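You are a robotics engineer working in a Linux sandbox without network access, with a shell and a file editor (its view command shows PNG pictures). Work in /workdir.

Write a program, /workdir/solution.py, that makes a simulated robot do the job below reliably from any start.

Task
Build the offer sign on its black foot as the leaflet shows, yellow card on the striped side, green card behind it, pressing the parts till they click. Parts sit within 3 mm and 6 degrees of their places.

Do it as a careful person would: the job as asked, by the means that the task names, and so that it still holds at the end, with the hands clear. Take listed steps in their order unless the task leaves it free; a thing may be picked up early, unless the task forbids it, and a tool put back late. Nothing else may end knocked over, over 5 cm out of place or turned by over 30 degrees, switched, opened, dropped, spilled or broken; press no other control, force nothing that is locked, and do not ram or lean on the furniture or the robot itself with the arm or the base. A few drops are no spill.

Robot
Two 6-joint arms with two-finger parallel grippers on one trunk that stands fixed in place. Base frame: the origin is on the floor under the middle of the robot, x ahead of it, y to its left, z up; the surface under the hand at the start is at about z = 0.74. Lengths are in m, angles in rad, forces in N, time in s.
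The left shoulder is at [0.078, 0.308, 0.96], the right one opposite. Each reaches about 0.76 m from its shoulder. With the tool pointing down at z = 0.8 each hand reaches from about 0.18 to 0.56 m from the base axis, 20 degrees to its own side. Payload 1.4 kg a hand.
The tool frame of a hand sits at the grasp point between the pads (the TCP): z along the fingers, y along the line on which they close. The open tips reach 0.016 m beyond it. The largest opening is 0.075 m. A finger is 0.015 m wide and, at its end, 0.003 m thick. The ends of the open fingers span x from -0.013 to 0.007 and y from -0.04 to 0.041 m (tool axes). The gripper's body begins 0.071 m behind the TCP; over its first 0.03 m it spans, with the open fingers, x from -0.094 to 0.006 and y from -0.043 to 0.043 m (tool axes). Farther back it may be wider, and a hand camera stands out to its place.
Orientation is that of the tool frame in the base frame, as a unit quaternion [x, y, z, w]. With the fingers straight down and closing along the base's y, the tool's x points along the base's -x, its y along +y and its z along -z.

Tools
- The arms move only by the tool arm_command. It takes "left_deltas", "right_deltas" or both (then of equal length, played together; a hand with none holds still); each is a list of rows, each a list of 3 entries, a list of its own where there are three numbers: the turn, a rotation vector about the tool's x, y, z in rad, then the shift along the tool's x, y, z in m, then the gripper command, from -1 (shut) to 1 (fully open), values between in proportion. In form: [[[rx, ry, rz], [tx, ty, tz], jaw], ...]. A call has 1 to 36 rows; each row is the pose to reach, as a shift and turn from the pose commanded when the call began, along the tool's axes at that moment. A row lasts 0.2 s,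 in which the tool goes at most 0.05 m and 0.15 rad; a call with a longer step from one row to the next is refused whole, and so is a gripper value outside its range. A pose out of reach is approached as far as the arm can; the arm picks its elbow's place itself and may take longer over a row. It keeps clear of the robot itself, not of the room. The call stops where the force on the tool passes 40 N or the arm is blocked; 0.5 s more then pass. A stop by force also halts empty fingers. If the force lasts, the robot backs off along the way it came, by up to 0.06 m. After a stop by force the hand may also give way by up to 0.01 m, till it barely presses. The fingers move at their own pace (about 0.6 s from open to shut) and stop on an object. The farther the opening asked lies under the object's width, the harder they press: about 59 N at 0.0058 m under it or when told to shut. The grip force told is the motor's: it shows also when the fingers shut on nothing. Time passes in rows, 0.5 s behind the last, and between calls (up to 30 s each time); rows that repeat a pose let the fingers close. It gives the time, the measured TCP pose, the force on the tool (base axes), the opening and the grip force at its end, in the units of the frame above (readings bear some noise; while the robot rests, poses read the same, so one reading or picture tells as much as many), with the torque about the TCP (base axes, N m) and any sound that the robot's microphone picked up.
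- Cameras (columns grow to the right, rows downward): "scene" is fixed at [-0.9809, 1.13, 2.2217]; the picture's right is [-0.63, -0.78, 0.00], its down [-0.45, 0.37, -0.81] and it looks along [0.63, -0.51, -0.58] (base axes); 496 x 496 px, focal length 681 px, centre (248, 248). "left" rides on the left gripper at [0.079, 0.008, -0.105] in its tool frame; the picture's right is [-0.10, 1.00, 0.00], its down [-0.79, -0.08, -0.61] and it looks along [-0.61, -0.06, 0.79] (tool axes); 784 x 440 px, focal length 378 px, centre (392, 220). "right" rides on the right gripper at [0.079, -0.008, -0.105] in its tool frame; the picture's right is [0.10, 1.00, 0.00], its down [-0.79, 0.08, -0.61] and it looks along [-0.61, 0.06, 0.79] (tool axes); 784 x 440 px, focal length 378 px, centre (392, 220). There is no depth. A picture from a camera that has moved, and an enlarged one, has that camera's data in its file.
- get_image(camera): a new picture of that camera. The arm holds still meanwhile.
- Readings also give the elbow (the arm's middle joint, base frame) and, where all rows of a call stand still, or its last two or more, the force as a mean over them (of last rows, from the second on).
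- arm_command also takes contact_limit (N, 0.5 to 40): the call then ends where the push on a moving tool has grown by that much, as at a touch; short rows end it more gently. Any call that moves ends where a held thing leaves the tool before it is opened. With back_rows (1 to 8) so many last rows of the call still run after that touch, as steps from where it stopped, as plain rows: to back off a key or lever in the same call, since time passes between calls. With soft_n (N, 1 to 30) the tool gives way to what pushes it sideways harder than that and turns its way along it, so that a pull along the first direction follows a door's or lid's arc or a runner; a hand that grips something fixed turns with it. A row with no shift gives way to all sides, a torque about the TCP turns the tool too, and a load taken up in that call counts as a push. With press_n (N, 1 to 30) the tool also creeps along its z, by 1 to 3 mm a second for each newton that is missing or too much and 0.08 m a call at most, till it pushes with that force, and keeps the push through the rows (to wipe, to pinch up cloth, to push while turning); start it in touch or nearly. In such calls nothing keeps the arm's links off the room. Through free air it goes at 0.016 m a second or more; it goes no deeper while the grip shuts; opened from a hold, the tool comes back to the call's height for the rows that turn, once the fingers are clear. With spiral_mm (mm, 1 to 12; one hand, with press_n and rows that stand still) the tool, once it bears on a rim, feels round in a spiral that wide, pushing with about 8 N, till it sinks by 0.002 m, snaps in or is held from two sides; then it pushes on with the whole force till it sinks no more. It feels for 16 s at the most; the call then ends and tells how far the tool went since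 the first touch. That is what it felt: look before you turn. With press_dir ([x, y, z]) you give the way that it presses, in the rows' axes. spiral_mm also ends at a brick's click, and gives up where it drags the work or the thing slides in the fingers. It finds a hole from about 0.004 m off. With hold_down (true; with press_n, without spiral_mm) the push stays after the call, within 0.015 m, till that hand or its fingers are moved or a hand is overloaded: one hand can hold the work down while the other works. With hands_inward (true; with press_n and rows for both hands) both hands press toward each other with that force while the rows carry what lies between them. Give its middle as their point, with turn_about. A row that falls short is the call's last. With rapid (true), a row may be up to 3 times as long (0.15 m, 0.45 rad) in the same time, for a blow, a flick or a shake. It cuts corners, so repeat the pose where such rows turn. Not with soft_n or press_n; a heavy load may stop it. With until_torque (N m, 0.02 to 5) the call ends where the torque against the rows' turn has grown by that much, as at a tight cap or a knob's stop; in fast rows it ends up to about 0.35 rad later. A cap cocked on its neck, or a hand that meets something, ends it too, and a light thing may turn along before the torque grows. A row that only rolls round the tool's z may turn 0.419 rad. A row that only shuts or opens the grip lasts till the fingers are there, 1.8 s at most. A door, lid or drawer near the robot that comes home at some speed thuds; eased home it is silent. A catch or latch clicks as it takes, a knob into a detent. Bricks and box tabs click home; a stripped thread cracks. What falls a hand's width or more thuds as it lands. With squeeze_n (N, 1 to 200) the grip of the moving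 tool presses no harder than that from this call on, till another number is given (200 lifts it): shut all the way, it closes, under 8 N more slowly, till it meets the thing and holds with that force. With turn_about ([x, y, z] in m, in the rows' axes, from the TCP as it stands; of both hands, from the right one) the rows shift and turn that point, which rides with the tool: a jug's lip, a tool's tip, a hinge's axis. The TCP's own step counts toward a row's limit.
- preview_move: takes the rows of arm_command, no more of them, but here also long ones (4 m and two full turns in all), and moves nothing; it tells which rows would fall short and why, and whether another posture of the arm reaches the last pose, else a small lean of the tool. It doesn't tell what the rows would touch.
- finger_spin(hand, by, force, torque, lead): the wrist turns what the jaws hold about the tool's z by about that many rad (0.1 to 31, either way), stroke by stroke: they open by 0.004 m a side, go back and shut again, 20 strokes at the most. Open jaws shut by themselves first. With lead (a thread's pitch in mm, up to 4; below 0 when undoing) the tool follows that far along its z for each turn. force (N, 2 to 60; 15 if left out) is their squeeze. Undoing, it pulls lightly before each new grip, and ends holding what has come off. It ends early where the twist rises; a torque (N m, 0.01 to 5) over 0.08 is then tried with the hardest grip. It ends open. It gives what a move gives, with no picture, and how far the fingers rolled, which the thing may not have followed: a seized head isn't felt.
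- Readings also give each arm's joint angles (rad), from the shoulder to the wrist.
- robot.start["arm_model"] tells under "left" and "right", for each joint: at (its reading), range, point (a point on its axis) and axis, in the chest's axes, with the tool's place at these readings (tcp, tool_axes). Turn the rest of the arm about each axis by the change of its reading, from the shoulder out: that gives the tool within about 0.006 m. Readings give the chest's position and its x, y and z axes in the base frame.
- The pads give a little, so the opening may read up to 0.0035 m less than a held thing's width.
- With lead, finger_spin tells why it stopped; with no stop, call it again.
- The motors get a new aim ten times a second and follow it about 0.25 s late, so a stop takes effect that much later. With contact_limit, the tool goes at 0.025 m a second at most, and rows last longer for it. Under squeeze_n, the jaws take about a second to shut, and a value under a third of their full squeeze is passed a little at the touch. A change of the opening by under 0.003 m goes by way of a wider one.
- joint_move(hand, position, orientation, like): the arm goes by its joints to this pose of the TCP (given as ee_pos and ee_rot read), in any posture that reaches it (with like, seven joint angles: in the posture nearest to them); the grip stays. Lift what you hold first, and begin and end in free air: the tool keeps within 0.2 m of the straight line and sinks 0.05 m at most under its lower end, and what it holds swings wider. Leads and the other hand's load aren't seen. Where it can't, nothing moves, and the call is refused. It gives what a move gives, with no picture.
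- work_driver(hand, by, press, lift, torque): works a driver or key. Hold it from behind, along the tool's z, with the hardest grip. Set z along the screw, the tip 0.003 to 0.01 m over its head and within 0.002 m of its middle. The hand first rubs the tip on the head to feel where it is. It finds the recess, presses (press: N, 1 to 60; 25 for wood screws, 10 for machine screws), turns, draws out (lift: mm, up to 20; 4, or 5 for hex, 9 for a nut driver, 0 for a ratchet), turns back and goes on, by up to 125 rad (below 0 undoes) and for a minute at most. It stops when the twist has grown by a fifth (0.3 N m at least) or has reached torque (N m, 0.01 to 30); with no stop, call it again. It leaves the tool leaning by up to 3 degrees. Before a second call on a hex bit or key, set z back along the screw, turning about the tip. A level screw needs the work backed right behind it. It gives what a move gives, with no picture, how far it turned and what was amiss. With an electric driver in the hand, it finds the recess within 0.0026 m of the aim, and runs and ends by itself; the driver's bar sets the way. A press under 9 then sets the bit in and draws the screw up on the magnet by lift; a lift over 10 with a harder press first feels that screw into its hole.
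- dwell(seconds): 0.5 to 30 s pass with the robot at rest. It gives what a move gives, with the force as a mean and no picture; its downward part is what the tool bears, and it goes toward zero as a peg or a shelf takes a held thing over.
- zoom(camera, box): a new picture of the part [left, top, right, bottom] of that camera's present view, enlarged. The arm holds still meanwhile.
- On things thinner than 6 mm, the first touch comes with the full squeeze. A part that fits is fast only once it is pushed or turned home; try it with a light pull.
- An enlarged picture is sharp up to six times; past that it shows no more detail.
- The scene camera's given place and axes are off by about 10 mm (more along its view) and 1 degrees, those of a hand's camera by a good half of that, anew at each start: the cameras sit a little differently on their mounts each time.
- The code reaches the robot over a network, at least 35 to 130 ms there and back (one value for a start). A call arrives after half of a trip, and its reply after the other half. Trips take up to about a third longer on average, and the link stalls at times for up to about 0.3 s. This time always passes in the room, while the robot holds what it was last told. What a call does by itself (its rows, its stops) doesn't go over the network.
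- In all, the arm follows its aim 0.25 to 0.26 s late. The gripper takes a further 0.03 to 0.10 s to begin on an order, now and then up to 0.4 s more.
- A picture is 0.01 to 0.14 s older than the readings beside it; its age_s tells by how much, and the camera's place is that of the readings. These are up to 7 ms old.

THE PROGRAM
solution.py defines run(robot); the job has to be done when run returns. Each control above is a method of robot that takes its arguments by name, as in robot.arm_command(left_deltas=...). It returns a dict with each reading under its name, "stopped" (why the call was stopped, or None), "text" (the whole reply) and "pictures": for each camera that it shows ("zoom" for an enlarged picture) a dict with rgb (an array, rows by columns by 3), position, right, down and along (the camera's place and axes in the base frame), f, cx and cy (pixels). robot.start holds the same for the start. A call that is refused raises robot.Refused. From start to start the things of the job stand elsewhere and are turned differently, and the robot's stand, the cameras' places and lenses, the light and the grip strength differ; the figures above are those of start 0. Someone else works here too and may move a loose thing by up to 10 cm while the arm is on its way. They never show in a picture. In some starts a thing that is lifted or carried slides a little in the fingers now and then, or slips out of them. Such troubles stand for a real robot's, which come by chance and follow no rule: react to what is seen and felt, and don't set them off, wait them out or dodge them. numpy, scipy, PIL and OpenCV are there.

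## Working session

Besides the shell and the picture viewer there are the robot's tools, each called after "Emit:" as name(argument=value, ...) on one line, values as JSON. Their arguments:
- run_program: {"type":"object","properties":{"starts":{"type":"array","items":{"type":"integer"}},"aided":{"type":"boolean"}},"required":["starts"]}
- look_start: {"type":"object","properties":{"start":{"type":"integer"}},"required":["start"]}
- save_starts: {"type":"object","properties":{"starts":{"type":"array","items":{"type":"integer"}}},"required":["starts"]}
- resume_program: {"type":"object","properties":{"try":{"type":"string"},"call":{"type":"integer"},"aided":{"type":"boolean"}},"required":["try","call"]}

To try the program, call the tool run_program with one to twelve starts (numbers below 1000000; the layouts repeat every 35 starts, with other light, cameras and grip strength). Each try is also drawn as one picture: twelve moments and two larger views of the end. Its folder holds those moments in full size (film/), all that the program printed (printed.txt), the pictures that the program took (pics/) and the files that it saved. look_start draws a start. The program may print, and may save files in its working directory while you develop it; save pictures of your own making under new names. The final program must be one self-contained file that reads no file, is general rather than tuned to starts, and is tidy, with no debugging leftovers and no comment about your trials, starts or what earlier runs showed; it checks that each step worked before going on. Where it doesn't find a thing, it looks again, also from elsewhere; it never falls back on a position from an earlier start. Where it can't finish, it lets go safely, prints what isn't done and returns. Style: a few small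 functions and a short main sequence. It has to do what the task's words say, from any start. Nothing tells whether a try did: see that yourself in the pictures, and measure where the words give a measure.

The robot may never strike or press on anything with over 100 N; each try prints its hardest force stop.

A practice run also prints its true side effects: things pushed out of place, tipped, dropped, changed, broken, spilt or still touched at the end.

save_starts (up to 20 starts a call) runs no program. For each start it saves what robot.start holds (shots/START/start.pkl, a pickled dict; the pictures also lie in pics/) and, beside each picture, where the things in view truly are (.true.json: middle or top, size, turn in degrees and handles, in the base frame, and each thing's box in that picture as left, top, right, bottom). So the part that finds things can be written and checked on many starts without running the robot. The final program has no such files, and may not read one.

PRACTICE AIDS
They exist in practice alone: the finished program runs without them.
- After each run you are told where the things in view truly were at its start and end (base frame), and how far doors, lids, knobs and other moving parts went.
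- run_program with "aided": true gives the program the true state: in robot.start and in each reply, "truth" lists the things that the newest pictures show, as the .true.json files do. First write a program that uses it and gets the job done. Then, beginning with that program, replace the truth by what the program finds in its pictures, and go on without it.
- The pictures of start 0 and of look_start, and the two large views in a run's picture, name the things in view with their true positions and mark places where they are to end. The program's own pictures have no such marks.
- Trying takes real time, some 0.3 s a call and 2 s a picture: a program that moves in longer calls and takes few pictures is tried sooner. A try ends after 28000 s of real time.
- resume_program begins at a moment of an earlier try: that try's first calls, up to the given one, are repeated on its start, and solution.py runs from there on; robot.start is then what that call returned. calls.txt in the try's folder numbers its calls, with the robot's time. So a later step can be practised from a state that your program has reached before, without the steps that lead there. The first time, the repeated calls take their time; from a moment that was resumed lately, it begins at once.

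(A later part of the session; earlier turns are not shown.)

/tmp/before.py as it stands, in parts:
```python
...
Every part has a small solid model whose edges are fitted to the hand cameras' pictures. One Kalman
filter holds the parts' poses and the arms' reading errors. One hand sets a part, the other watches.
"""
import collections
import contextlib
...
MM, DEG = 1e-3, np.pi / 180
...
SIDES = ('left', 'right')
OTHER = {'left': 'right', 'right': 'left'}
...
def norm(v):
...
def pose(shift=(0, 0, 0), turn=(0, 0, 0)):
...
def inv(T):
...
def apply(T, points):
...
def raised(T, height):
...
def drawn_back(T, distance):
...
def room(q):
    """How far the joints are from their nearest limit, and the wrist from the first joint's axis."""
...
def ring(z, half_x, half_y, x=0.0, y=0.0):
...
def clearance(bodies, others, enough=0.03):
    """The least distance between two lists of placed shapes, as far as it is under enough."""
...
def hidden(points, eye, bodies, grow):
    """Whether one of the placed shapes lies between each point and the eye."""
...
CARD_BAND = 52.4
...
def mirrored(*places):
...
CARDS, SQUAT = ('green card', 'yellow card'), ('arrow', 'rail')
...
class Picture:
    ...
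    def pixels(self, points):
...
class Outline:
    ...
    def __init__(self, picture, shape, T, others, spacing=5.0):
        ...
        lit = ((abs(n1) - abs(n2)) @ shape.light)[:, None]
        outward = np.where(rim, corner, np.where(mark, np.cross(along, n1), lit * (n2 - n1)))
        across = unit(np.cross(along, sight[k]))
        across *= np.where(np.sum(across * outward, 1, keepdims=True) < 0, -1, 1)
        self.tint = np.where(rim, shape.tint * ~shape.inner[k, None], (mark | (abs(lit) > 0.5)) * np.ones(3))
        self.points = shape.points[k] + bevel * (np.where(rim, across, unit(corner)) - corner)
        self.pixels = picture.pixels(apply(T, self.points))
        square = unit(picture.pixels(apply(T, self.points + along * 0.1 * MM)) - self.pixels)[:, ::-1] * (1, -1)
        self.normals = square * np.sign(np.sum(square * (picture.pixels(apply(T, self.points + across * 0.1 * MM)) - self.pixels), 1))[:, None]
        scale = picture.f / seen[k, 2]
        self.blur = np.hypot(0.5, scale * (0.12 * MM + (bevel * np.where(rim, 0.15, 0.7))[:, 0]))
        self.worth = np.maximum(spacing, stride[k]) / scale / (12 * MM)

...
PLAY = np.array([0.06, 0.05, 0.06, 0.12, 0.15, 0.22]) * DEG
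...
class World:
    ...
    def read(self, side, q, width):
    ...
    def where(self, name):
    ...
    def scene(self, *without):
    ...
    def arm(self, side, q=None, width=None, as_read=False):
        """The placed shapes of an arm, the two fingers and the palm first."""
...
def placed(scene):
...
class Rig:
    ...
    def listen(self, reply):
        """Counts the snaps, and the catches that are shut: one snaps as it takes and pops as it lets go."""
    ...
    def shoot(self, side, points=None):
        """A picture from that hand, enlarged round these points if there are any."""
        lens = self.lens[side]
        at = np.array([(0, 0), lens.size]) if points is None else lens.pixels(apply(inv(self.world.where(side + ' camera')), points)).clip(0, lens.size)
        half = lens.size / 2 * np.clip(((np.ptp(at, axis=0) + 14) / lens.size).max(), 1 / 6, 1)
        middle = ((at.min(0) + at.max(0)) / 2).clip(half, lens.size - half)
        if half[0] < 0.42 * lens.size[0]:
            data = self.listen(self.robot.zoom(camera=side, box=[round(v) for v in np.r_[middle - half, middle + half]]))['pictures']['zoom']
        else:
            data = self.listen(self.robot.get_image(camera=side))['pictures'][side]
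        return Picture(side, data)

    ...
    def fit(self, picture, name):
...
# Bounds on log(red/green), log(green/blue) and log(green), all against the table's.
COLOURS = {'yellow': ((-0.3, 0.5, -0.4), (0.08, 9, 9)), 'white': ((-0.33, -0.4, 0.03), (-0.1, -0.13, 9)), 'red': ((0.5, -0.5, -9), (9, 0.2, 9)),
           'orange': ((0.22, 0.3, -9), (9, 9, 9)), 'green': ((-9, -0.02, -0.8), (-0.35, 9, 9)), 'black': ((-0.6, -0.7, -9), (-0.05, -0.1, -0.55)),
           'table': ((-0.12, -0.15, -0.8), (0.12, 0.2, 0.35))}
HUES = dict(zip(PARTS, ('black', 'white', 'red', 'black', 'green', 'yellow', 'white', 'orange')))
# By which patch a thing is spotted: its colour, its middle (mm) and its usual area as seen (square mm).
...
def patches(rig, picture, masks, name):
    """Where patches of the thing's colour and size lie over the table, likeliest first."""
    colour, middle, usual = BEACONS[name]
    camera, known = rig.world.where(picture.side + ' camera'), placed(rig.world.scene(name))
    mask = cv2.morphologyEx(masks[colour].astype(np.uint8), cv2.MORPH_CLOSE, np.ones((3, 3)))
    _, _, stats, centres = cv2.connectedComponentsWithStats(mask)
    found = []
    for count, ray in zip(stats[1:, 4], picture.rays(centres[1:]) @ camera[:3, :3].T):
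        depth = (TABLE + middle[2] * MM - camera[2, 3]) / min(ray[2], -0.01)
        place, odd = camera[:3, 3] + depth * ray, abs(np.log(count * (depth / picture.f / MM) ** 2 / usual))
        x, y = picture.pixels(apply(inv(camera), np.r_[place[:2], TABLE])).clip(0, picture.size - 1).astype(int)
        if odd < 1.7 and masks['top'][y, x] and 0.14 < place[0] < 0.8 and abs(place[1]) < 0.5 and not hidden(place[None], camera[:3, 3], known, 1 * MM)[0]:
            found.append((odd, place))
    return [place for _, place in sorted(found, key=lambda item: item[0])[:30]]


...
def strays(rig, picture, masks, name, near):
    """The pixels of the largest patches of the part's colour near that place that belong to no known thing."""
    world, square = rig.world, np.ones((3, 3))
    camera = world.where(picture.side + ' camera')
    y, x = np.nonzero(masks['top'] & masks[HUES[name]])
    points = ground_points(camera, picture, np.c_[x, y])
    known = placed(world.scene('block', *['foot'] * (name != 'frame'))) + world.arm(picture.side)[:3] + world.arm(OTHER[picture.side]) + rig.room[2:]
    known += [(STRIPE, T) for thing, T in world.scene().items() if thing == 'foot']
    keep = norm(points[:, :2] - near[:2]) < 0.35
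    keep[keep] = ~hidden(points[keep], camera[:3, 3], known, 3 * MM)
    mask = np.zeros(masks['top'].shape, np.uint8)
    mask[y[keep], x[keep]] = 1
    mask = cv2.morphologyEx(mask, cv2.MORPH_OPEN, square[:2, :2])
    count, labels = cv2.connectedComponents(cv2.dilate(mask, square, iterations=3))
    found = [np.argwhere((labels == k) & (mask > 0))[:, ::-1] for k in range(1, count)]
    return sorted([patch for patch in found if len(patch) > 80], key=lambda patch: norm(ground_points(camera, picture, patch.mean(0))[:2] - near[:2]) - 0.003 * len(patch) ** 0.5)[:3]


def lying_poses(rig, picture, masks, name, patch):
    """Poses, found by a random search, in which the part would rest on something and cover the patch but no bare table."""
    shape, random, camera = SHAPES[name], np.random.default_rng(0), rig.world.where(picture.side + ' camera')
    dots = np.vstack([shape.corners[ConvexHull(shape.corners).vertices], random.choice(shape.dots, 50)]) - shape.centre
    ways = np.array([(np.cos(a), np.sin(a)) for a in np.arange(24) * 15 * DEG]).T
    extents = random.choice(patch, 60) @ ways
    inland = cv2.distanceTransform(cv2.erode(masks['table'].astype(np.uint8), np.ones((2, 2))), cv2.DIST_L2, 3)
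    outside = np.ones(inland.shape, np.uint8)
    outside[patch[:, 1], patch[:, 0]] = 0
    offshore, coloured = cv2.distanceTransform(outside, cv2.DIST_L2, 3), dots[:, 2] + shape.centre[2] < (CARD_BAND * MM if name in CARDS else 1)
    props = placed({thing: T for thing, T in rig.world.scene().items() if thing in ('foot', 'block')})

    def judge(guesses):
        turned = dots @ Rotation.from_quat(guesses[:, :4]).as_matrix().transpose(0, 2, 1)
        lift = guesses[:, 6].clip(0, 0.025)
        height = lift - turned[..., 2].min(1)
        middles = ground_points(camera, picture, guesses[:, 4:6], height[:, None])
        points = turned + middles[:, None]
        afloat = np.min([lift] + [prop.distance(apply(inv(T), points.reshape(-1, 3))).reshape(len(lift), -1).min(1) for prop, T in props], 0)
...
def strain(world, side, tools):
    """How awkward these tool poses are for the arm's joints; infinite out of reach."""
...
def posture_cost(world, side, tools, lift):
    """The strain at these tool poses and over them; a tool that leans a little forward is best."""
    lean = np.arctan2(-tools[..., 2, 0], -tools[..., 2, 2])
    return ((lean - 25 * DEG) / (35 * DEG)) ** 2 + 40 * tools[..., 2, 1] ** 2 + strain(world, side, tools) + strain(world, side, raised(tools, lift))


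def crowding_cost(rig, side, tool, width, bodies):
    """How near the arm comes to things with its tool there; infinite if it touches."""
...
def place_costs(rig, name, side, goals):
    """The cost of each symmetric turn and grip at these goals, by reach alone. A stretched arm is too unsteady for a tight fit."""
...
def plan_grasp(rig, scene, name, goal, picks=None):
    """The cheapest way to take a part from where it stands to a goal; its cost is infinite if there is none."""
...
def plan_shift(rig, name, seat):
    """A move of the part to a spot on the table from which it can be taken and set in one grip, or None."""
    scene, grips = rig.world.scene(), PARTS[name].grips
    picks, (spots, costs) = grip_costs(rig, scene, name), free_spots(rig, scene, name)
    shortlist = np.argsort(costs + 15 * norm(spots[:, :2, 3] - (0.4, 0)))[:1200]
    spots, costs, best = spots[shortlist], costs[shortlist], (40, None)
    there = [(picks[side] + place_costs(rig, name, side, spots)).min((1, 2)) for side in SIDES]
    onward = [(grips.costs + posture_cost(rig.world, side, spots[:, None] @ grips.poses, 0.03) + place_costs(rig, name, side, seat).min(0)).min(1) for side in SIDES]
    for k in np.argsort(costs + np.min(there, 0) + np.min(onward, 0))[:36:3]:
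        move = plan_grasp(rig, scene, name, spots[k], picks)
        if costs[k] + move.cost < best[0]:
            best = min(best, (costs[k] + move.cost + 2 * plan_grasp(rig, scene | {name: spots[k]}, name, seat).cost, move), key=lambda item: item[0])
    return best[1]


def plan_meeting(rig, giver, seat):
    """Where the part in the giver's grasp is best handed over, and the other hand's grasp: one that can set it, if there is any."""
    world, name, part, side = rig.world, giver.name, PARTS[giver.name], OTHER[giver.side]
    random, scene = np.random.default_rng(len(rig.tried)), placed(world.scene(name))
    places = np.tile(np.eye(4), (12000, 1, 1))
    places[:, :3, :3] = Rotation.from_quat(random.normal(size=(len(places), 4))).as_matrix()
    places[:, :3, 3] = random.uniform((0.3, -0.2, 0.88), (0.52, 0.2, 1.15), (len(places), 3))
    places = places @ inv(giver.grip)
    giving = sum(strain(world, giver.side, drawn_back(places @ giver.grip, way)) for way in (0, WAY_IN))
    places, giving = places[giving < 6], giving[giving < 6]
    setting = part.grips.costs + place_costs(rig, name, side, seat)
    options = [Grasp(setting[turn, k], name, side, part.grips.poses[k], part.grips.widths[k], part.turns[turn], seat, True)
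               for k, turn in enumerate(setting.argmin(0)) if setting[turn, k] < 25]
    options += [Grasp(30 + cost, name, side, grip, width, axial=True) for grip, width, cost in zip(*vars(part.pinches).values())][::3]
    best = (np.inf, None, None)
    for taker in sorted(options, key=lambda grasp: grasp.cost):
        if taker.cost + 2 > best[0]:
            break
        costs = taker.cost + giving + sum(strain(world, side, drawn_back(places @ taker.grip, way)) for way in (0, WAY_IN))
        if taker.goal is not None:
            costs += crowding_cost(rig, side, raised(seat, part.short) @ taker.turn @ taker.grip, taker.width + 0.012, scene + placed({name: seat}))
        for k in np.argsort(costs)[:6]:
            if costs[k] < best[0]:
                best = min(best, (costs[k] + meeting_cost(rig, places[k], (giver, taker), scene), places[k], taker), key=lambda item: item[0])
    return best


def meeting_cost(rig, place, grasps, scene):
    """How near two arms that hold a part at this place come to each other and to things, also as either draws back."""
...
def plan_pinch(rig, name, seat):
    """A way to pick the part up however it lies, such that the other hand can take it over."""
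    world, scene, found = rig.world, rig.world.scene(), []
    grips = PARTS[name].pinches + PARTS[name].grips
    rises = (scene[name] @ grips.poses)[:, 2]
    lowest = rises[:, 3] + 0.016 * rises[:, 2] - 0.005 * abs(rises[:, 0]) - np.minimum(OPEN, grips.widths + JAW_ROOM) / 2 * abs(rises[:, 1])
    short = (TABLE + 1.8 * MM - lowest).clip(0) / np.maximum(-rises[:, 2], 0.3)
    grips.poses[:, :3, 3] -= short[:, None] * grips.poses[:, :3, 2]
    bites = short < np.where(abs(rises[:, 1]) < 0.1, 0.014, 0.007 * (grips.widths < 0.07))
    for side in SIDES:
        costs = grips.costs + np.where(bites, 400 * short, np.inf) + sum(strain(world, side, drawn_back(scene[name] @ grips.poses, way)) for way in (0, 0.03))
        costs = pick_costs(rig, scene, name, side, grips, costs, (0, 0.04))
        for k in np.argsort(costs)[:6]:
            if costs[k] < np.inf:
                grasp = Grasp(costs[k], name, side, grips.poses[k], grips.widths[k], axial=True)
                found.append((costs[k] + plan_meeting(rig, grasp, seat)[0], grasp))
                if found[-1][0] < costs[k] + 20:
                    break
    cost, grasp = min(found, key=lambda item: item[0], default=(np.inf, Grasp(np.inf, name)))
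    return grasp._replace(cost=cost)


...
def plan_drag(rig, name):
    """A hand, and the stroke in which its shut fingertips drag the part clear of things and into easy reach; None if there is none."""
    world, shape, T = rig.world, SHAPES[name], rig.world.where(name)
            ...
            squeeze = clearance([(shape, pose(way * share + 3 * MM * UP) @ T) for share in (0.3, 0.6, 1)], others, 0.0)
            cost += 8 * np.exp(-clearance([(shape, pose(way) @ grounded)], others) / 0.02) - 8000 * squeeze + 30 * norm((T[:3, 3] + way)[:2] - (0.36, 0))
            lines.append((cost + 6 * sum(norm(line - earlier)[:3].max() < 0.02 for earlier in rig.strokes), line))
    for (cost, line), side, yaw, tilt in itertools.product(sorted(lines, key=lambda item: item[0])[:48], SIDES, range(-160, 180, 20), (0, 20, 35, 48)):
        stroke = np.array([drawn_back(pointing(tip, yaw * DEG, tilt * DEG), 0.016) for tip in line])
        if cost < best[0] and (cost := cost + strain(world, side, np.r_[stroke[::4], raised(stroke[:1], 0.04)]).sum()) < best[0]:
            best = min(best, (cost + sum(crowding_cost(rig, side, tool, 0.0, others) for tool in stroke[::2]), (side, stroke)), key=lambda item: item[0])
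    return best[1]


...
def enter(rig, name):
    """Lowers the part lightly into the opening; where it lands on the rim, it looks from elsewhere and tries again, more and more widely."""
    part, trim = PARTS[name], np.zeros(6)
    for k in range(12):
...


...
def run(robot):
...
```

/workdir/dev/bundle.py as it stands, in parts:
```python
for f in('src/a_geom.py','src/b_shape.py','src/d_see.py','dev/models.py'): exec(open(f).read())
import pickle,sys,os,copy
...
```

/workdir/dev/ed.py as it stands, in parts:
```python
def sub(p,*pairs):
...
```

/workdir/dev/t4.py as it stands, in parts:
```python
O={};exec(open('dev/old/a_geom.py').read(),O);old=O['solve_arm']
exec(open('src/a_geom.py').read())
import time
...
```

```bash
cd /workdir; cat > /tmp/e.py <<'E'
from ed import *
def brk(path,*items):
    """each item: 'text before|text after' -> break there, aligned with the innermost open bracket; '(' wraps nothing"""
    s=open(path).read()
    for it in items:
        a,b=it.split('¦'); old=a+' '+b
        assert s.count(old)==1,(path,it,s.count(old))
        k=s.index(old)+len(a); st=[]
        start=0
        # find the innermost open bracket before k (strings here hold no brackets)
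        depth=0;j=k-1
        while True:
            c=s[j]
            if c in ')]}': depth+=1
            elif c in '([{':
                if depth==0: break
                depth-=1
            j-=1
            assert k-j<900,it
        col=j-s.rfind('\n',0,j)
        s=s[:k]+'\n'+' '*col+s[k+1:]
    open(path,'w').write(s)
brk('src/b_shape.py',"wall[i][:3])¦for k, wall")
brk('src/c_parts.py',"(97.4, 7.8))]¦for k in","(back, outer))]¦for z, front","ring(75, 8, 8)],¦[ring(75","for z in (8, 36, 65)],¦*[((x",
    "(52, -22))¦for s in","((28, 0, 20), 'y', 4, 4),¦((0, 0, 20), 'x+y'","((53.6, 0, 80), 'x', 12, 1),¦((54, 0, 45)","'y', 18, 9)),¦mirrored(","0.5, 1)),¦'yellow card': ((0")
brk('src/d_see.py',"@ fit.T))¦for fit in fits if fit.score")
brk('src/e_world.py',"* DEG, PLAY,¦np.array([0.01")
sub('src/d_see.py',"""        self.normals = square * np.sign(np.sum(square * (picture.pixels(apply(T, self.points + across * 0.1 * MM)) - self.pixels), 1))[:, None]
""","""        outside = picture.pixels(apply(T, self.points + across * 0.1 * MM)) - self.pixels
        self.normals = square * np.sign(np.sum(square * outside, 1))[:, None]
""")
sub('src/f_rig.py',"""        lens = self.lens[side]
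        at = np.array([(0, 0), lens.size]) if points is None else lens.pixels(apply(inv(self.world.where(side + ' camera')), points)).clip(0, lens.size)
""","""        lens, back = self.lens[side], inv(self.world.where(side + ' camera'))
        at = np.array([(0, 0), lens.size]) if points is None else lens.pixels(apply(back, points)).clip(0, lens.size)
""","""            data = self.listen(self.robot.zoom(camera=side, box=[round(v) for v in np.r_[middle - half, middle + half]]))['pictures']['zoom']
""","""            box = [round(v) for v in np.r_[middle - half, middle + half]]
            data = self.listen(self.robot.zoom(camera=side, box=box))['pictures']['zoom']
""")
sub('src/g_find.py',"""COLOURS = {'yellow': ((-0.3, 0.5, -0.4), (0.08, 9, 9)), 'white': ((-0.33, -0.4, 0.03), (-0.1, -0.13, 9)), 'red': ((0.5, -0.5, -9), (9, 0.2, 9)),
           'orange': ((0.22, 0.3, -9), (9, 9, 9)), 'green': ((-9, -0.02, -0.8), (-0.35, 9, 9)), 'black': ((-0.6, -0.7, -9), (-0.05, -0.1, -0.55)),
""","""COLOURS = {'yellow': ((-0.3, 0.5, -0.4), (0.08, 9, 9)), 'white': ((-0.33, -0.4, 0.03), (-0.1, -0.13, 9)),
           'red': ((0.5, -0.5, -9), (9, 0.2, 9)), 'orange': ((0.22, 0.3, -9), (9, 9, 9)),
           'green': ((-9, -0.02, -0.8), (-0.35, 9, 9)), 'black': ((-0.6, -0.7, -9), (-0.05, -0.1, -0.55)),
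""","""        if odd < 1.7 and masks['top'][y, x] and 0.14 < place[0] < 0.8 and abs(place[1]) < 0.5 and not hidden(place[None], camera[:3, 3], known, 1 * MM)[0]:
""","""        on_table = masks['top'][y, x] and 0.14 < place[0] < 0.8 and abs(place[1]) < 0.5
        if odd < 1.7 and on_table and not hidden(place[None], camera[:3, 3], known, 1 * MM)[0]:
""","""    known = placed(world.scene('block', *['foot'] * (name != 'frame'))) + world.arm(picture.side)[:3] + world.arm(OTHER[picture.side]) + rig.room[2:]
""","""    known = placed(world.scene('block', *['foot'] * (name != 'frame')))
    known += world.arm(picture.side)[:3] + world.arm(OTHER[picture.side]) + rig.room[2:]
""","""    offshore, coloured = cv2.distanceTransform(outside, cv2.DIST_L2, 3), dots[:, 2] + shape.centre[2] < (CARD_BAND * MM if name in CARDS else 1)
""","""    offshore = cv2.distanceTransform(outside, cv2.DIST_L2, 3)
    coloured = dots[:, 2] + shape.centre[2] < (CARD_BAND * MM if name in CARDS else 1)
""")
brk('src/g_find.py',"if len(patch) > 80],¦key=","-1).min(1)¦for prop, T","STANDING)¦for place in patches","DEG * turn)¦for x, y, turn","fitting(fit)],¦key=","< 0.08],¦slack, world")
sub('src/h_plan.py',"""    return ((lean - 25 * DEG) / (35 * DEG)) ** 2 + 40 * tools[..., 2, 1] ** 2 + strain(world, side, tools) + strain(world, side, raised(tools, lift))
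""","""    cost = ((lean - 25 * DEG) / (35 * DEG)) ** 2 + 40 * tools[..., 2, 1] ** 2
    return cost + strain(world, side, tools) + strain(world, side, raised(tools, lift))
""","""            best = min(best, (costs[k] + move.cost + 2 * plan_grasp(rig, scene | {name: spots[k]}, name, seat).cost, move), key=lambda item: item[0])
""","""            setting = plan_grasp(rig, scene | {name: spots[k]}, name, seat)
            best = min(best, (costs[k] + move.cost + 2 * setting.cost, move), key=lambda item: item[0])
""","""            costs += crowding_cost(rig, side, raised(seat, part.short) @ taker.turn @ taker.grip, taker.width + 0.012, scene + placed({name: seat}))
""","""            tool = raised(seat, part.short) @ taker.turn @ taker.grip
            costs += crowding_cost(rig, side, tool, taker.width + 0.012, scene + placed({name: seat}))
""","""                best = min(best, (costs[k] + meeting_cost(rig, places[k], (giver, taker), scene), places[k], taker), key=lambda item: item[0])
""","""                cost = costs[k] + meeting_cost(rig, places[k], (giver, taker), scene)
                best = min(best, (cost, places[k], taker), key=lambda item: item[0])
""","""        costs = grips.costs + np.where(bites, 400 * short, np.inf) + sum(strain(world, side, drawn_back(scene[name] @ grips.poses, way)) for way in (0, 0.03))
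""","""        costs = grips.costs + np.where(bites, 400 * short, np.inf)
        costs += sum(strain(world, side, drawn_back(scene[name] @ grips.poses, way)) for way in (0, 0.03))
""","""            cost += 8 * np.exp(-clearance([(shape, pose(way) @ grounded)], others) / 0.02) - 8000 * squeeze + 30 * norm((T[:3, 3] + way)[:2] - (0.36, 0))
""","""            free = clearance([(shape, pose(way) @ grounded)], others)
            cost += 8 * np.exp(-free / 0.02) - 8000 * squeeze + 30 * norm((T[:3, 3] + way)[:2] - (0.36, 0))
""","""    for (cost, line), side, yaw, tilt in itertools.product(sorted(lines, key=lambda item: item[0])[:48], SIDES, range(-160, 180, 20), (0, 20, 35, 48)):
""","""    lines.sort(key=lambda item: item[0])
    for (cost, line), side, yaw, tilt in itertools.product(lines[:48], SIDES, range(-160, 180, 20), (0, 20, 35, 48)):
""","""            best = min(best, (cost + sum(crowding_cost(rig, side, tool, 0.0, others) for tool in stroke[::2]), (side, stroke)), key=lambda item: item[0])
""","""            cost += sum(crowding_cost(rig, side, tool, 0.0, others) for tool in stroke[::2])
            best = min(best, (cost, (side, stroke)), key=lambda item: item[0])
""")
brk('src/h_plan.py',"OPEN, as_read=True)¦for z in (0, 0.04)","grips.poses, 0.03))¦for side in SIDES}","@ grips.poses, 0.03)¦+ place_costs(rig, name, side, seat)","JAW_ROOM))¦for grasp, way","- 0.005,¦clearance(second[2:]")
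sub('src/i_job.py','"""Lowers the part lightly into the opening; where it lands on the rim, it looks from elsewhere and tries again, more and more widely."""',
 '"""Lowers the part lightly into the opening; if it lands on the rim, it looks from elsewhere and tries again, ever more widely."""')
sub('src/a_geom.py',"One hand sets a part, the other watches.\n","One hand sets a part, the other watches.\nThe main sequence is run(), at the end.\n")
E
PYTHONPATH=dev:$PYTHONPATH python3 /tmp/e.py; python3 dev/build.py final; python3 /tmp/lint.py; python3 - <<'E'
import ast,difflib
a,b=(ast.unparse(ast.parse(open(f).read())).split('\n') for f in ('/tmp/before.py','/workdir/solution.py'))
for l in difflib.unified_diff(a,b,n=0,lineterm=''):
    if not l.startswith('@@'): print(l[:175])
E
```

```text
2005 lines
unused top ['run']
unused methods []
unused attrs set()
undefined []
180 functions; longest [(26, 'plan_watch'), (26, 'spot'), (27, 'plan_meeting'), (28, 'find'), (29, 'plan_foot'), (31, '__init__'), (33, 'find_path'), (40, 'lying_poses')]
long lines []
["# Bounds on log(red/green), log(green/blue) and log(green), all against the table's."]
--- 
+++ 
+The main sequence is run(), at the end.
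-        self.normals = square * np.sign(np.sum(square * (picture.pixels(apply(T, self.points + across * 0.1 * MM)) - self.pixels), 1))[:, None]
+        outside = picture.pixels(apply(T, self.points + across * 0.1 * MM)) - self.pixels
+        self.normals = square * np.sign(np.sum(square * outside, 1))[:, None]
-        lens = self.lens[side]
-        at = np.array([(0, 0), lens.size]) if points is None else lens.pixels(apply(inv(self.world.where(side + ' camera')), points)).clip(0, lens.size)
+        lens, back = (self.lens[side], inv(self.world.where(side + ' camera')))
+        at = np.array([(0, 0), lens.size]) if points is None else lens.pixels(apply(back, points)).clip(0, lens.size)
-            data = self.listen(self.robot.zoom(camera=side, box=[round(v) for v in np.r_[middle - half, middle + half]]))['pictures']['zoom']
+            box = [round(v) for v in np.r_[middle - half, middle + half]]
+            data = self.listen(self.robot.zoom(camera=side, box=box))['pictures']['zoom']
-        if odd < 1.7 and masks['top'][y, x] and (0.14 < place[0] < 0.8) and (abs(place[1]) < 0.5) and (not hidden(place[None], camera[:3, 3], known, 1 * MM)[0]):
+        on_table = masks['top'][y, x] and 0.14 < place[0] < 0.8 and (abs(place[1]) < 0.5)
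+        if odd < 1.7 and on_table and (not hidden(place[None], camera[:3, 3], known, 1 * MM)[0]):
-    known = placed(world.scene('block', *['foot'] * (name != 'frame'))) + world.arm(picture.side)[:3] + world.arm(OTHER[picture.side]) + rig.room[2:]
+    known = placed(world.scene('block', *['foot'] * (name != 'frame')))
+    known += world.arm(picture.side)[:3] + world.arm(OTHER[picture.side]) + rig.room[2:]
-    offshore, coloured = (cv2.distanceTransform(outside, cv2.DIST_L2, 3), dots[:, 2] + shape.centre[2] < (CARD_BAND * MM if name in CARDS else 1))
+    offshore = cv2.distanceTransform(outside, cv2.DIST_L2, 3)
+    coloured = dots[:, 2] + shape.centre[2] < (CARD_BAND * MM if name in CARDS else 1)
-    return ((lean - 25 * DEG) / (35 * DEG)) ** 2 + 40 * tools[..., 2, 1] ** 2 + strain(world, side, tools) + strain(world, side, raised(tools, lift))
+    cost = ((lean - 25 * DEG) / (35 * DEG)) ** 2 + 40 * tools[..., 2, 1] ** 2
+    return cost + strain(world, side, tools) + strain(world, side, raised(tools, lift))
-            best = min(best, (costs[k] + move.cost + 2 * plan_grasp(rig, scene | {name: spots[k]}, name, seat).cost, move), key=lambda item: item[0])
+            setting = plan_grasp(rig, scene | {name: spots[k]}, name, seat)
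+            best = min(best, (costs[k] + move.cost + 2 * setting.cost, move), key=lambda item: item[0])
-            costs += crowding_cost(rig, side, raised(seat, part.short) @ taker.turn @ taker.grip, taker.width + 0.012, scene + placed({name: seat}))
+            tool = raised(seat, part.short) @ taker.turn @ taker.grip
+            costs += crowding_cost(rig, side, tool, taker.width + 0.012, scene + placed({name: seat}))
-                best = min(best, (costs[k] + meeting_cost(rig, places[k], (giver, taker), scene), places[k], taker), key=lambda item: item[0])
+                cost = costs[k] + meeting_cost(rig, places[k], (giver, taker), scene)
+                best = min(best, (cost, places[k], taker), key=lambda item: item[0])
-        costs = grips.costs + np.where(bites, 400 * short, np.inf) + sum((strain(world, side, drawn_back(scene[name] @ grips.poses, way)) for way in (0, 0.03)))
+        costs = grips.costs + np.where(bites, 400 * short, np.inf)
+        costs += sum((strain(world, side, drawn_back(scene[name] @ grips.poses, way)) for way in (0, 0.03)))
-            cost += 8 * np.exp(-clearance([(shape, pose(way) @ grounded)], others) / 0.02) - 8000 * squeeze + 30 * norm((T[:3, 3] + way)[:2] - (0.36, 0))
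+            free = clearance([(shape, pose(way) @ grounded)], others)
+            cost += 8 * np.exp(-free / 0.02) - 8000 * squeeze + 30 * norm((T[:3, 3] + way)[:2] - (0.36, 0))
-    for (cost, line), side, yaw, tilt in itertools.product(sorted(lines, key=lambda item: item[0])[:48], SIDES, range(-160, 180, 20), (0, 20, 35, 48)):
+    lines.sort(key=lambda item: item[0])
+    for (cost, line), side, yaw, tilt in itertools.product(lines[:48], SIDES, range(-160, 180, 20), (0, 20, 35, 48)):
-            best = min(best, (cost + sum((crowding_cost(rig, side, tool, 0.0, others) for tool in stroke[::2])), (side, stroke)), key=lambda item: item[0])
+            cost += sum((crowding_cost(rig, side, tool, 0.0, others) for tool in stroke[::2]))
+            best = min(best, (cost, (side, stroke)), key=lambda item: item[0])
-    """Lowers the part lightly into the opening; where it lands on the rim, it looks from elsewhere and tries again, more and more widely."""
+    """Lowers the part lightly into the opening; if it lands on the rim, it looks from elsewhere and tries again, ever more widely."""
```

```bash
cd /workdir; mkdir -p dev/old/src_c13; cp src/*.py dev/old/src_c13/; cp solution.py dev/old/solution_final_062.py; tail -22 solution.py
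```

```text
            back_off(rig)
            if rig.held(side):
                set_aside(rig, rig.held(side))
            rig.travel(side, HOME[side])
        except (Trouble, rig.robot.Refused) as trouble:
            print(f'The {side} hand stays where it is: {trouble}.')


def run(robot):
    rig, to_do = Rig(robot), list(STEPS)
    try:
        survey(rig)
        for name in SQUAT:
            persist(rig, draw_near, name)
        persist(rig, place_foot, 'foot')
        while to_do:
            persist(rig, add_part, to_do[0])
            del to_do[0]
        print('The sign is built.')
    except (Trouble, robot.Refused) as trouble:
        print(f'Not set: {", ".join(to_do)} ({trouble}).')
    stand_down(rig)
```

Emit:
run_program(starts=[1000,1001,1002,1003,1004,1005,1006,1007,1008,1009,1010,1011])

```text
start 1000: the program ran to its end; ended at 681 s after 381 calls; force stops 0; side effects: none; picture: runs/062_start1000/film.png
truly, at the start (base frame, m): sign foot middle [0.575, -0.003, 0.757], turned -86.0 degrees; pointer arrow middle [0.352, 0.075, 0.751], turned 73.0 degrees; green offer card middle [0.459, 0.153, 0.782], turned -82.0 degrees; yellow offer card middle [0.503, 0.159, 0.782], turned -82.0 degrees; sign stem middle [0.465, -0.103, 0.784], turned -101.0 degrees; card frame middle [0.566, 0.168, 0.817], turned -82.0 degrees; top rail middle [0.377, -0.055, 0.75], turned 104.0 degrees; sale star middle [0.48, -0.024, 0.771], turned -177.0 degrees; number two block middle [0.61, -0.344, 0.756], turned -85.0 degrees; number nine block middle [0.61, -0.407, 0.756], turned -94.0 degrees; number three block middle [0.682, -0.344, 0.756], turned -91.0 degrees; parts block middle [0.517, 0.161, 0.758], turned -82.0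 degrees; number seven block middle [0.61, -0.47, 0.756], turned -99.0 degrees
truly, at the end (base frame, m): sign foot middle [0.389, -0.228, 0.757], turned -61.0 degrees; pointer arrow middle [0.402, -0.251, 0.785], turned -60.0 degrees; green offer card middle [0.393, -0.225, 0.892], turned -60.0 degrees; yellow offer card middle [0.385, -0.229, 0.892], turned -60.0 degrees; sign stem middle [0.389, -0.228, 0.8], turned -61.0 degrees; card frame middle [0.389, -0.228, 0.884], turned -60.0 degrees; top rail middle [0.389, -0.228, 0.94], turned 119.0 degrees; sale star middle [0.389, -0.228, 0.973], turned 119.0 degrees
The sign is built.

start 1001: the program ran to its end; ended at 616 s after 324 calls; force stops 0; side effects: none; picture: runs/062_start1001/film.png
truly, at the start (base frame, m): sign foot middle [0.553, 0.034, 0.757], turned -114.0 degrees; pointer arrow middle [0.281, 0.258, 0.751], turned 51.0 degrees; green offer card middle [0.481, 0.226, 0.782], turned -90.0 degrees; yellow offer card middle [0.526, 0.225, 0.782], turned -90.0 degrees; sign stem middle [0.396, 0.013, 0.784], turned -66.0 degrees; card frame middle [0.59, 0.225, 0.817], turned -90.0 degrees; top rail middle [0.41, -0.172, 0.75], turned 26.0 degrees; sale star middle [0.394, 0.098, 0.771], turned 27.0 degrees; number nine block middle [0.56, -0.357, 0.756], turned -94.0 degrees; number three block middle [0.632, -0.294, 0.756], turned -91.0 degrees; number seven block middle [0.56, -0.42, 0.756], turned -99.0 degrees
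truly, at the end (base frame, m): sign foot middle [0.304, -0.048, 0.757], turned -90.0 degrees; pointer arrow middle [0.304, -0.074, 0.785], turned -90.0 degrees; green offer card middle [0.308, -0.047, 0.892], turned -90.0 degrees; yellow offer card middle [0.3, -0.048, 0.892], turned -90.0 degrees; sign stem middle [0.304, -0.048, 0.8], turned 0.0 degrees; card frame middle [0.304, -0.048, 0.884], turned -90.0 degrees; top rail middle [0.304, -0.048, 0.94], turned 90.0 degrees; sale star middle [0.304, -0.048, 0.973], turned 90.0 degrees; number seven block middle [0.56, -0.42, 0.756], turned -99.0 degrees; number nine block middle [0.56, -0.357, 0.756], turned -94.0 degrees; number two block middle [0.56, -0.294, 0.756], turned -85.0 degrees
The sign is built.

start 1002: the program ran to its end; ended at 596 s after 343 calls; force stops 0; side effects: none; picture: runs/062_start1002/film.png
truly, at the start (base frame, m): sign foot middle [0.465, -0.032, 0.757], turned 99.0 degrees; pointer arrow middle [0.278, 0.189, 0.751], turned -150.0 degrees; green offer card middle [0.411, 0.145, 0.782], turned -82.0 degrees; yellow offer card middle [0.455, 0.152, 0.782], turned -82.0 degrees; sign stem middle [0.338, -0.064, 0.784], turned -103.0 degrees; card frame middle [0.518, 0.161, 0.817], turned -82.0 degrees; top rail middle [0.267, 0.072, 0.75], turned 80.0 degrees; sale star middle [0.324, -0.009, 0.771], turned 123.0 degrees; number two block middle [0.51, -0.344, 0.756], turned -85.0 degrees; parts block middle [0.469, 0.154, 0.758], turned -82.0 degrees; number three block middle [0.582, -0.344, 0.756], turned -91.0 degrees; number nine block middle [0.51, -0.407, 0.756], turned -94.0 degrees; offer sign leaflet middle [0.735, 0.0, 0.873], turned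 -78.0 degrees
truly, at the end (base frame, m): sign foot middle [0.405, -0.015, 0.757], turned 105.0 degrees; pointer arrow middle [0.398, 0.01, 0.785], turned 105.0 degrees; green offer card middle [0.402, -0.016, 0.892], turned -76.0 degrees; sign stem middle [0.405, -0.015, 0.8], turned -165.0 degrees; card frame middle [0.405, -0.015, 0.884], turned -76.0 degrees; top rail middle [0.405, -0.015, 0.94], turned 104.0 degrees; sale star middle [0.405, -0.015, 0.973], turned 104.0 degrees; number nine block middle [0.51, -0.407, 0.756], turned -94.0 degrees; number seven block middle [0.51, -0.47, 0.756], turned -99.0 degrees; number two block middle [0.51, -0.344, 0.756], turned -85.0 degrees; number six block middle [0.582, -0.407, 0.756], turned -94.0 degrees; number one block middle [0.582, -0.47, 0.756], turned -83.0 degrees; number three block middle [0.582, -0.344, 0.756], turned -91.0 degrees
The sign is built.

start 1003: the program ran to its end; ended at 667 s after 380 calls; force stops 0; side effects: none; picture: runs/062_start1003/film.png
truly, at the start (base frame, m): sign foot middle [0.577, -0.133, 0.757], turned -132.0 degrees; pointer arrow middle [0.622, 0.019, 0.751], turned -71.0 degrees; green offer card middle [0.437, 0.122, 0.782], turned -90.0 degrees; yellow offer card middle [0.482, 0.122, 0.782], turned -90.0 degrees; sign stem middle [0.465, -0.124, 0.784], turned -63.0 degrees; card frame middle [0.546, 0.121, 0.817], turned -90.0 degrees; top rail middle [0.372, -0.116, 0.75], turned -131.0 degrees; sale star middle [0.342, 0.059, 0.771], turned 87.0 degrees; parts block middle [0.496, 0.122, 0.758], turned -90.0 degrees
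truly, at the end (base frame, m): sign foot middle [0.419, -0.236, 0.757], turned -164.0 degrees; pointer arrow middle [0.394, -0.243, 0.785], turned -165.0 degrees; green offer card middle [0.42, -0.241, 0.892], turned -165.0 degrees; yellow offer card middle [0.417, -0.233, 0.892], turned -165.0 degrees; sign stem middle [0.419, -0.236, 0.8], turned -75.0 degrees; card frame middle [0.419, -0.236, 0.884], turned -165.0 degrees; top rail middle [0.419, -0.236, 0.94], turned -165.0 degrees; sale star middle [0.419, -0.236, 0.973], turned 15.0 degrees
The sign is built.

start 1004: the program ran to its end; ended at 617 s after 355 calls; force stops 0; side effects: none; picture: runs/062_start1004/film.png
truly, at the start (base frame, m): sign foot middle [0.5, -0.088, 0.757], turned -58.0 degrees; pointer arrow middle [0.363, 0.064, 0.751], turned 33.0 degrees; green offer card middle [0.463, 0.078, 0.782], turned -93.0 degrees; yellow offer card middle [0.508, 0.076, 0.782], turned -93.0 degrees; sign stem middle [0.487, -0.193, 0.784], turned -61.0 degrees; card frame middle [0.572, 0.073, 0.817], turned -93.0 degrees; top rail middle [0.326, -0.234, 0.75], turned -83.0 degrees; sale star middle [0.377, -0.116, 0.771], turned -148.0 degrees; parts block middle [0.522, 0.075, 0.758], turned -93.0 degrees; number two block middle [0.61, -0.444, 0.756], turned -85.0 degrees
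truly, at the end (base frame, m): sign foot middle [0.499, -0.107, 0.757], turned -16.0 degrees; pointer arrow middle [0.524, -0.114, 0.785], turned -15.0 degrees; green offer card middle [0.499, -0.103, 0.892], turned 165.0 degrees; yellow offer card middle [0.498, -0.111, 0.892], turned -15.0 degrees; sign stem middle [0.499, -0.107, 0.8], turned -15.0 degrees; card frame middle [0.499, -0.107, 0.884], turned -15.0 degrees; top rail middle [0.499, -0.107, 0.94], turned 165.0 degrees; sale star middle [0.499, -0.107, 0.973], turned 164.0 degrees
The sign is built.

start 1005: the program ran to its end; ended at 500 s after 304 calls; force stops 0; side effects: none; picture: runs/062_start1005/film.png
truly, at the start (base frame, m): sign foot middle [0.507, -0.108, 0.757], turned -78.0 degrees; pointer arrow middle [0.284, 0.074, 0.751], turned 120.0 degrees; green offer card middle [0.422, 0.064, 0.782], turned -92.0 degrees; yellow offer card middle [0.467, 0.062, 0.782], turned -92.0 degrees; sign stem middle [0.454, -0.242, 0.784], turned -115.0 degrees; card frame middle [0.53, 0.06, 0.817], turned -92.0 degrees; top rail middle [0.358, -0.092, 0.75], turned 173.0 degrees; sale star middle [0.253, -0.049, 0.771], turned -112.0 degrees; parts block middle [0.48, 0.062, 0.758], turned -92.0 degrees; number two block middle [0.51, -0.444, 0.756], turned -85.0 degrees
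truly, at the end (base frame, m): sign foot middle [0.329, -0.201, 0.757], turned -2.0 degrees; pointer arrow middle [0.355, -0.202, 0.785], turned -2.0 degrees; green offer card middle [0.329, -0.198, 0.892], turned 178.0 degrees; yellow offer card middle [0.329, -0.205, 0.892], turned 179.0 degrees; sign stem middle [0.329, -0.201, 0.8], turned -1.0 degrees; card frame middle [0.329, -0.201, 0.884], turned 178.0 degrees; top rail middle [0.329, -0.201, 0.94], turned 178.0 degrees; sale star middle [0.329, -0.201, 0.973], turned 178.0 degrees; number two block middle [0.51, -0.444, 0.756], turned -85.0 degrees; number nine block middle [0.51, -0.507, 0.756], turned -94.0 degrees; number seven block middle [0.51, -0.57, 0.756], turned -99.0 degrees; number three block middle [0.582, -0.444, 0.756], turned -91.0 degrees; number six block middle [0.582, -0.507, 0.756], turned -94.0 degrees
The sign is built.

start 1006: the program ran to its end; ended at 606 s after 340 calls; force stops 0; side effects: none; picture: runs/062_start1006/film.png
truly, at the start (base frame, m): sign foot middle [0.538, -0.185, 0.757], turned -149.0 degrees; pointer arrow middle [0.368, -0.036, 0.751], turned 81.0 degrees; green offer card middle [0.479, 0.026, 0.782], turned -92.0 degrees; yellow offer card middle [0.524, 0.024, 0.782], turned -92.0 degrees; sign stem middle [0.473, -0.276, 0.784], turned -85.0 degrees; card frame middle [0.588, 0.021, 0.817], turned -92.0 degrees; top rail middle [0.384, -0.256, 0.75], turned 101.0 degrees; sale star middle [0.3, -0.248, 0.771], turned 109.0 degrees; number two block middle [0.56, -0.494, 0.756], turned -85.0 degrees; number nine block middle [0.56, -0.557, 0.756], turned -94.0 degrees; number three block middle [0.632, -0.494,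 0.756], turned -91.0 degrees; number seven block middle [0.56, -0.62, 0.756], turned -99.0 degrees
truly, at the end (base frame, m): sign foot middle [0.538, -0.185, 0.757], turned -150.0 degrees; pointer arrow middle [0.515, -0.198, 0.785], turned -150.0 degrees; green offer card middle [0.539, -0.189, 0.892], turned -150.0 degrees; sign stem middle [0.538, -0.185, 0.8], turned -60.0 degrees; card frame middle [0.538, -0.185, 0.884], turned -149.0 degrees; top rail middle [0.538, -0.185, 0.94], turned -149.0 degrees; sale star middle [0.538, -0.185, 0.973], turned -149.0 degrees; number two block middle [0.56, -0.494, 0.756], turned -85.0 degrees; number nine block middle [0.56, -0.557, 0.756], turned -94.0 degrees
The sign is built.

start 1007: the program ran to its end; ended at 556 s after 317 calls; force stops 0; side effects: none; picture: runs/062_start1007/film.png
truly, at the start (base frame, m): sign foot middle [0.586, -0.063, 0.757], turned 162.0 degrees; pointer arrow middle [0.365, 0.197, 0.751], turned 77.0 degrees; green offer card middle [0.504, 0.139, 0.782], turned -82.0 degrees; yellow offer card middle [0.549, 0.146, 0.782], turned -82.0 degrees; sign stem middle [0.39, -0.004, 0.784], turned -66.0 degrees; card frame middle [0.612, 0.154, 0.817], turned -82.0 degrees; top rail middle [0.316, 0.073, 0.75], turned 88.0 degrees; sale star middle [0.471, -0.04, 0.771], turned 93.0 degrees
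truly, at the end (base frame, m): sign foot middle [0.352, -0.108, 0.757], turned 90.0 degrees; pointer arrow middle [0.352, -0.082, 0.785], turned 90.0 degrees; green offer card middle [0.348, -0.107, 0.892], turned -91.0 degrees; yellow offer card middle [0.356, -0.108, 0.892], turned -91.0 degrees; sign stem middle [0.352, -0.108, 0.8], turned -1.0 degrees; card frame middle [0.352, -0.108, 0.884], turned -91.0 degrees; top rail middle [0.352, -0.108, 0.94], turned 89.0 degrees; sale star middle [0.352, -0.108, 0.973], turned 90.0 degrees
The sign is built.

start 1008: the program ran to its end; ended at 520 s after 298 calls; force stops 0; side effects: none; picture: runs/062_start1008/film.png
truly, at the start (base frame, m): sign foot middle [0.487, -0.105, 0.757], turned -109.0 degrees; pointer arrow middle [0.316, -0.092, 0.751], turned -96.0 degrees; green offer card middle [0.384, 0.059, 0.782], turned -87.0 degrees; yellow offer card middle [0.429, 0.061, 0.782], turned -87.0 degrees; sign stem middle [0.388, -0.079, 0.784], turned -95.0 degrees; card frame middle [0.493, 0.064, 0.817], turned -87.0 degrees; top rail middle [0.324, -0.265, 0.75], turned -97.0 degrees; sale star middle [0.458, -0.283, 0.771], turned -50.0 degrees; number two block middle [0.56, -0.444, 0.756], turned -85.0 degrees; number nine block middle [0.56, -0.507, 0.756], turned -94.0 degrees; number three block middle [0.632, -0.444, 0.756], turned -91.0 degrees; parts block middle [0.443, 0.062, 0.758], turned -87.0 degrees; number seven block middle [0.56, -0.57, 0.756], turned -99.0 degrees; number six block middle [0.632, -0.507, 0.756], turned -94.0 degrees; offer sign leaflet middle [0.737, -0.134, 0.873], turned -79.0 degrees; number eight block middle [0.704, -0.444, 0.756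], turned -91.0 degrees
truly, at the end (base frame, m): sign foot middle [0.487, -0.105, 0.757], turned -109.0 degrees; pointer arrow middle [0.479, -0.13, 0.785], turned -108.0 degrees; green offer card middle [0.491, -0.107, 0.892], turned -108.0 degrees; yellow offer card middle [0.482, -0.104, 0.892], turned -109.0 degrees; sign stem middle [0.487, -0.105, 0.8], turned -109.0 degrees; card frame middle [0.487, -0.105, 0.884], turned -108.0 degrees; top rail middle [0.487, -0.105, 0.94], turned -108.0 degrees; sale star middle [0.487, -0.105, 0.973], turned 72.0 degrees; number two block middle [0.56, -0.444, 0.756], turned -85.0 degrees; number nine block middle [0.56, -0.507, 0.756], turned -94.0 degrees; number seven block middle [0.56, -0.57, 0.756], turned -99.0 degrees
The sign is built.

start 1009: the program ran to its end; ended at 580 s after 328 calls; force stops 0; side effects: none; picture: runs/062_start1009/film.png
truly, at the start (base frame, m): sign foot middle [0.487, -0.157, 0.757], turned 2.0 degrees; pointer arrow middle [0.276, 0.042, 0.751], turned -112.0 degrees; green offer card middle [0.399, 0.06, 0.782], turned -101.0 degrees; yellow offer card middle [0.443, 0.052, 0.782], turned -101.0 degrees; sign stem middle [0.343, -0.132, 0.784], turned -117.0 degrees; card frame middle [0.505, 0.04, 0.817], turned -101.0 degrees; top rail middle [0.373, -0.282, 0.75], turned 82.0 degrees; sale star middle [0.465, -0.076, 0.771], turned -173.0 degrees; number two block middle [0.51, -0.444, 0.756], turned -85.0 degrees; number nine block middle [0.51, -0.507, 0.756], turned -94.0 degrees; number three block middle [0.582, -0.444, 0.756], turned -91.0 degrees; parts block middle [0.456, 0.049, 0.758], turned -101.0 degrees; number seven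 block middle [0.51, -0.57, 0.756], turned -99.0 degrees; number six block middle [0.582, -0.507, 0.756], turned -94.0 degrees
truly, at the end (base frame, m): sign foot middle [0.487, -0.157, 0.757], turned 2.0 degrees; pointer arrow middle [0.513, -0.155, 0.785], turned 2.0 degrees; green offer card middle [0.486, -0.153, 0.892], turned -177.0 degrees; yellow offer card middle [0.487, -0.161, 0.892], turned -177.0 degrees; sign stem middle [0.487, -0.157, 0.8], turned -177.0 degrees; card frame middle [0.487, -0.157, 0.884], turned -177.0 degrees; top rail middle [0.487, -0.157, 0.94], turned 3.0 degrees; sale star middle [0.487, -0.157, 0.973], turned -177.0 degrees; number two block middle [0.51, -0.444, 0.756], turned -85.0 degrees; number nine block middle [0.51, -0.507, 0.756], turned -94.0 degrees; number seven block middle [0.51, -0.57, 0.756], turned -99.0 degrees; number three block middle [0.582, -0.444, 0.756], turned -91.0 degrees; number six block middle [0.582, -0.507, 0.756], turned -94.0 degrees
The sign is built.

start 1010: the program ran to its end; ended at 552 s after 333 calls; force stops 0; side effects: none; picture: runs/062_start1010/film.png
truly, at the start (base frame, m): sign foot middle [0.384, -0.142, 0.757], turned 69.0 degrees; pointer arrow middle [0.243, 0.053, 0.751], turned -134.0 degrees; green offer card middle [0.385, 0.014, 0.782], turned -85.0 degrees; yellow offer card middle [0.43, 0.018, 0.782], turned -85.0 degrees; sign stem middle [0.388, -0.247, 0.784], turned -97.0 degrees; card frame middle [0.493, 0.023, 0.817], turned -85.0 degrees; top rail middle [0.281, -0.155, 0.75], turned 82.0 degrees; sale star middle [0.402, -0.314, 0.771], turned 10.0 degrees; number two block middle [0.51, -0.494, 0.756], turned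 -85.0 degrees; offer sign leaflet middle [0.641, -0.202, 0.873], turned -90.0 degrees; number nine block middle [0.51, -0.557, 0.756], turned -94.0 degrees; number three block middle [0.582, -0.494, 0.756], turned -91.0 degrees; number six block middle [0.582, -0.557, 0.756], turned -94.0 degrees; number seven block middle [0.51, -0.62, 0.756], turned -99.0 degrees; parts block middle [0.443, 0.019, 0.758], turned -85.0 degrees; number one block middle [0.582, -0.62, 0.756], turned -83.0 degrees
truly, at the end (base frame, m): sign foot middle [0.396, -0.149, 0.757], turned 164.0 degrees; pointer arrow middle [0.371, -0.142, 0.785], turned 164.0 degrees; green offer card middle [0.395, -0.154, 0.892], turned 164.0 degrees; yellow offer card middle [0.397, -0.145, 0.892], turned -16.0 degrees; sign stem middle [0.396, -0.149, 0.8], turned -106.0 degrees; card frame middle [0.396, -0.149, 0.884], turned -16.0 degrees; top rail middle [0.396, -0.149, 0.94], turned -16.0 degrees; sale star middle [0.396, -0.149, 0.973], turned -16.0 degrees; number two block middle [0.51, -0.494, 0.756], turned -85.0 degrees; number nine block middle [0.51, -0.557, 0.756], turned -94.0 degrees; number seven block middle [0.51, -0.62, 0.756], turned -99.0 degrees; number three block middle [0.582, -0.494, 0.756], turned -91.0 degrees
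The sign is built.

start 1011: the program ran to its end; ended at 595 s after 317 calls; force stops 0; side effects: none; picture: runs/062_start1011/film.png
truly, at the start (base frame, m): sign foot middle [0.437, -0.109, 0.757], turned -91.0 degrees; pointer arrow middle [0.313, 0.024, 0.751], turned -1.0 degrees; green offer card middle [0.414, 0.038, 0.782], turned -72.0 degrees; yellow offer card middle [0.457, 0.052, 0.782], turned -72.0 degrees; sign stem middle [0.332, -0.117, 0.784], turned -75.0 degrees; card frame middle [0.517, 0.072, 0.817], turned -72.0 degrees; top rail middle [0.289, -0.205, 0.75], turned 137.0 degrees; sale star middle [0.32, 0.101, 0.771], turned 133.0 degrees; number two block middle [0.51, -0.444, 0.756], turned -85.0 degrees; parts block middle [0.47, 0.057, 0.758], turned -72.0 degrees; number three block middle [0.582, -0.444, 0.756], turned -91.0 degrees; number nine block middle [0.51, -0.507, 0.756], turned -94.0 degrees; offer sign leaflet middle [0.699, -0.096, 0.873], turned -92.0 degrees; number six block middle [0.582, -0.507, 0.756], turned -94.0 degrees; number eight block middle [0.654, -0.444, 0.756], turned -91.0 degrees; number seven block middle [0.51, -0.57, 0.756], turned -99.0 degrees
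truly, at the end (base frame, m): sign foot middle [0.437, -0.109, 0.757], turned -91.0 degrees; pointer arrow middle [0.436, -0.136, 0.785], turned -92.0 degrees; yellow offer card middle [0.433, -0.109, 0.892], turned -91.0 degrees; sign stem middle [0.437, -0.109, 0.8], turned -92.0 degrees; card frame middle [0.437, -0.109, 0.884], turned -91.0 degrees; top rail middle [0.437, -0.109, 0.94], turned 89.0 degrees; number two block middle [0.51, -0.444, 0.756], turned -85.0 degrees; number nine block middle [0.51, -0.507, 0.756], turned -94.0 degrees; number seven block middle [0.51, -0.57, 0.756], turned -99.0 degrees; number three block middle [0.582, -0.444, 0.756], turned -91.0 degrees; number six block middle [0.582, -0.507, 0.756], turned -94.0 degrees
The sign is built.
```

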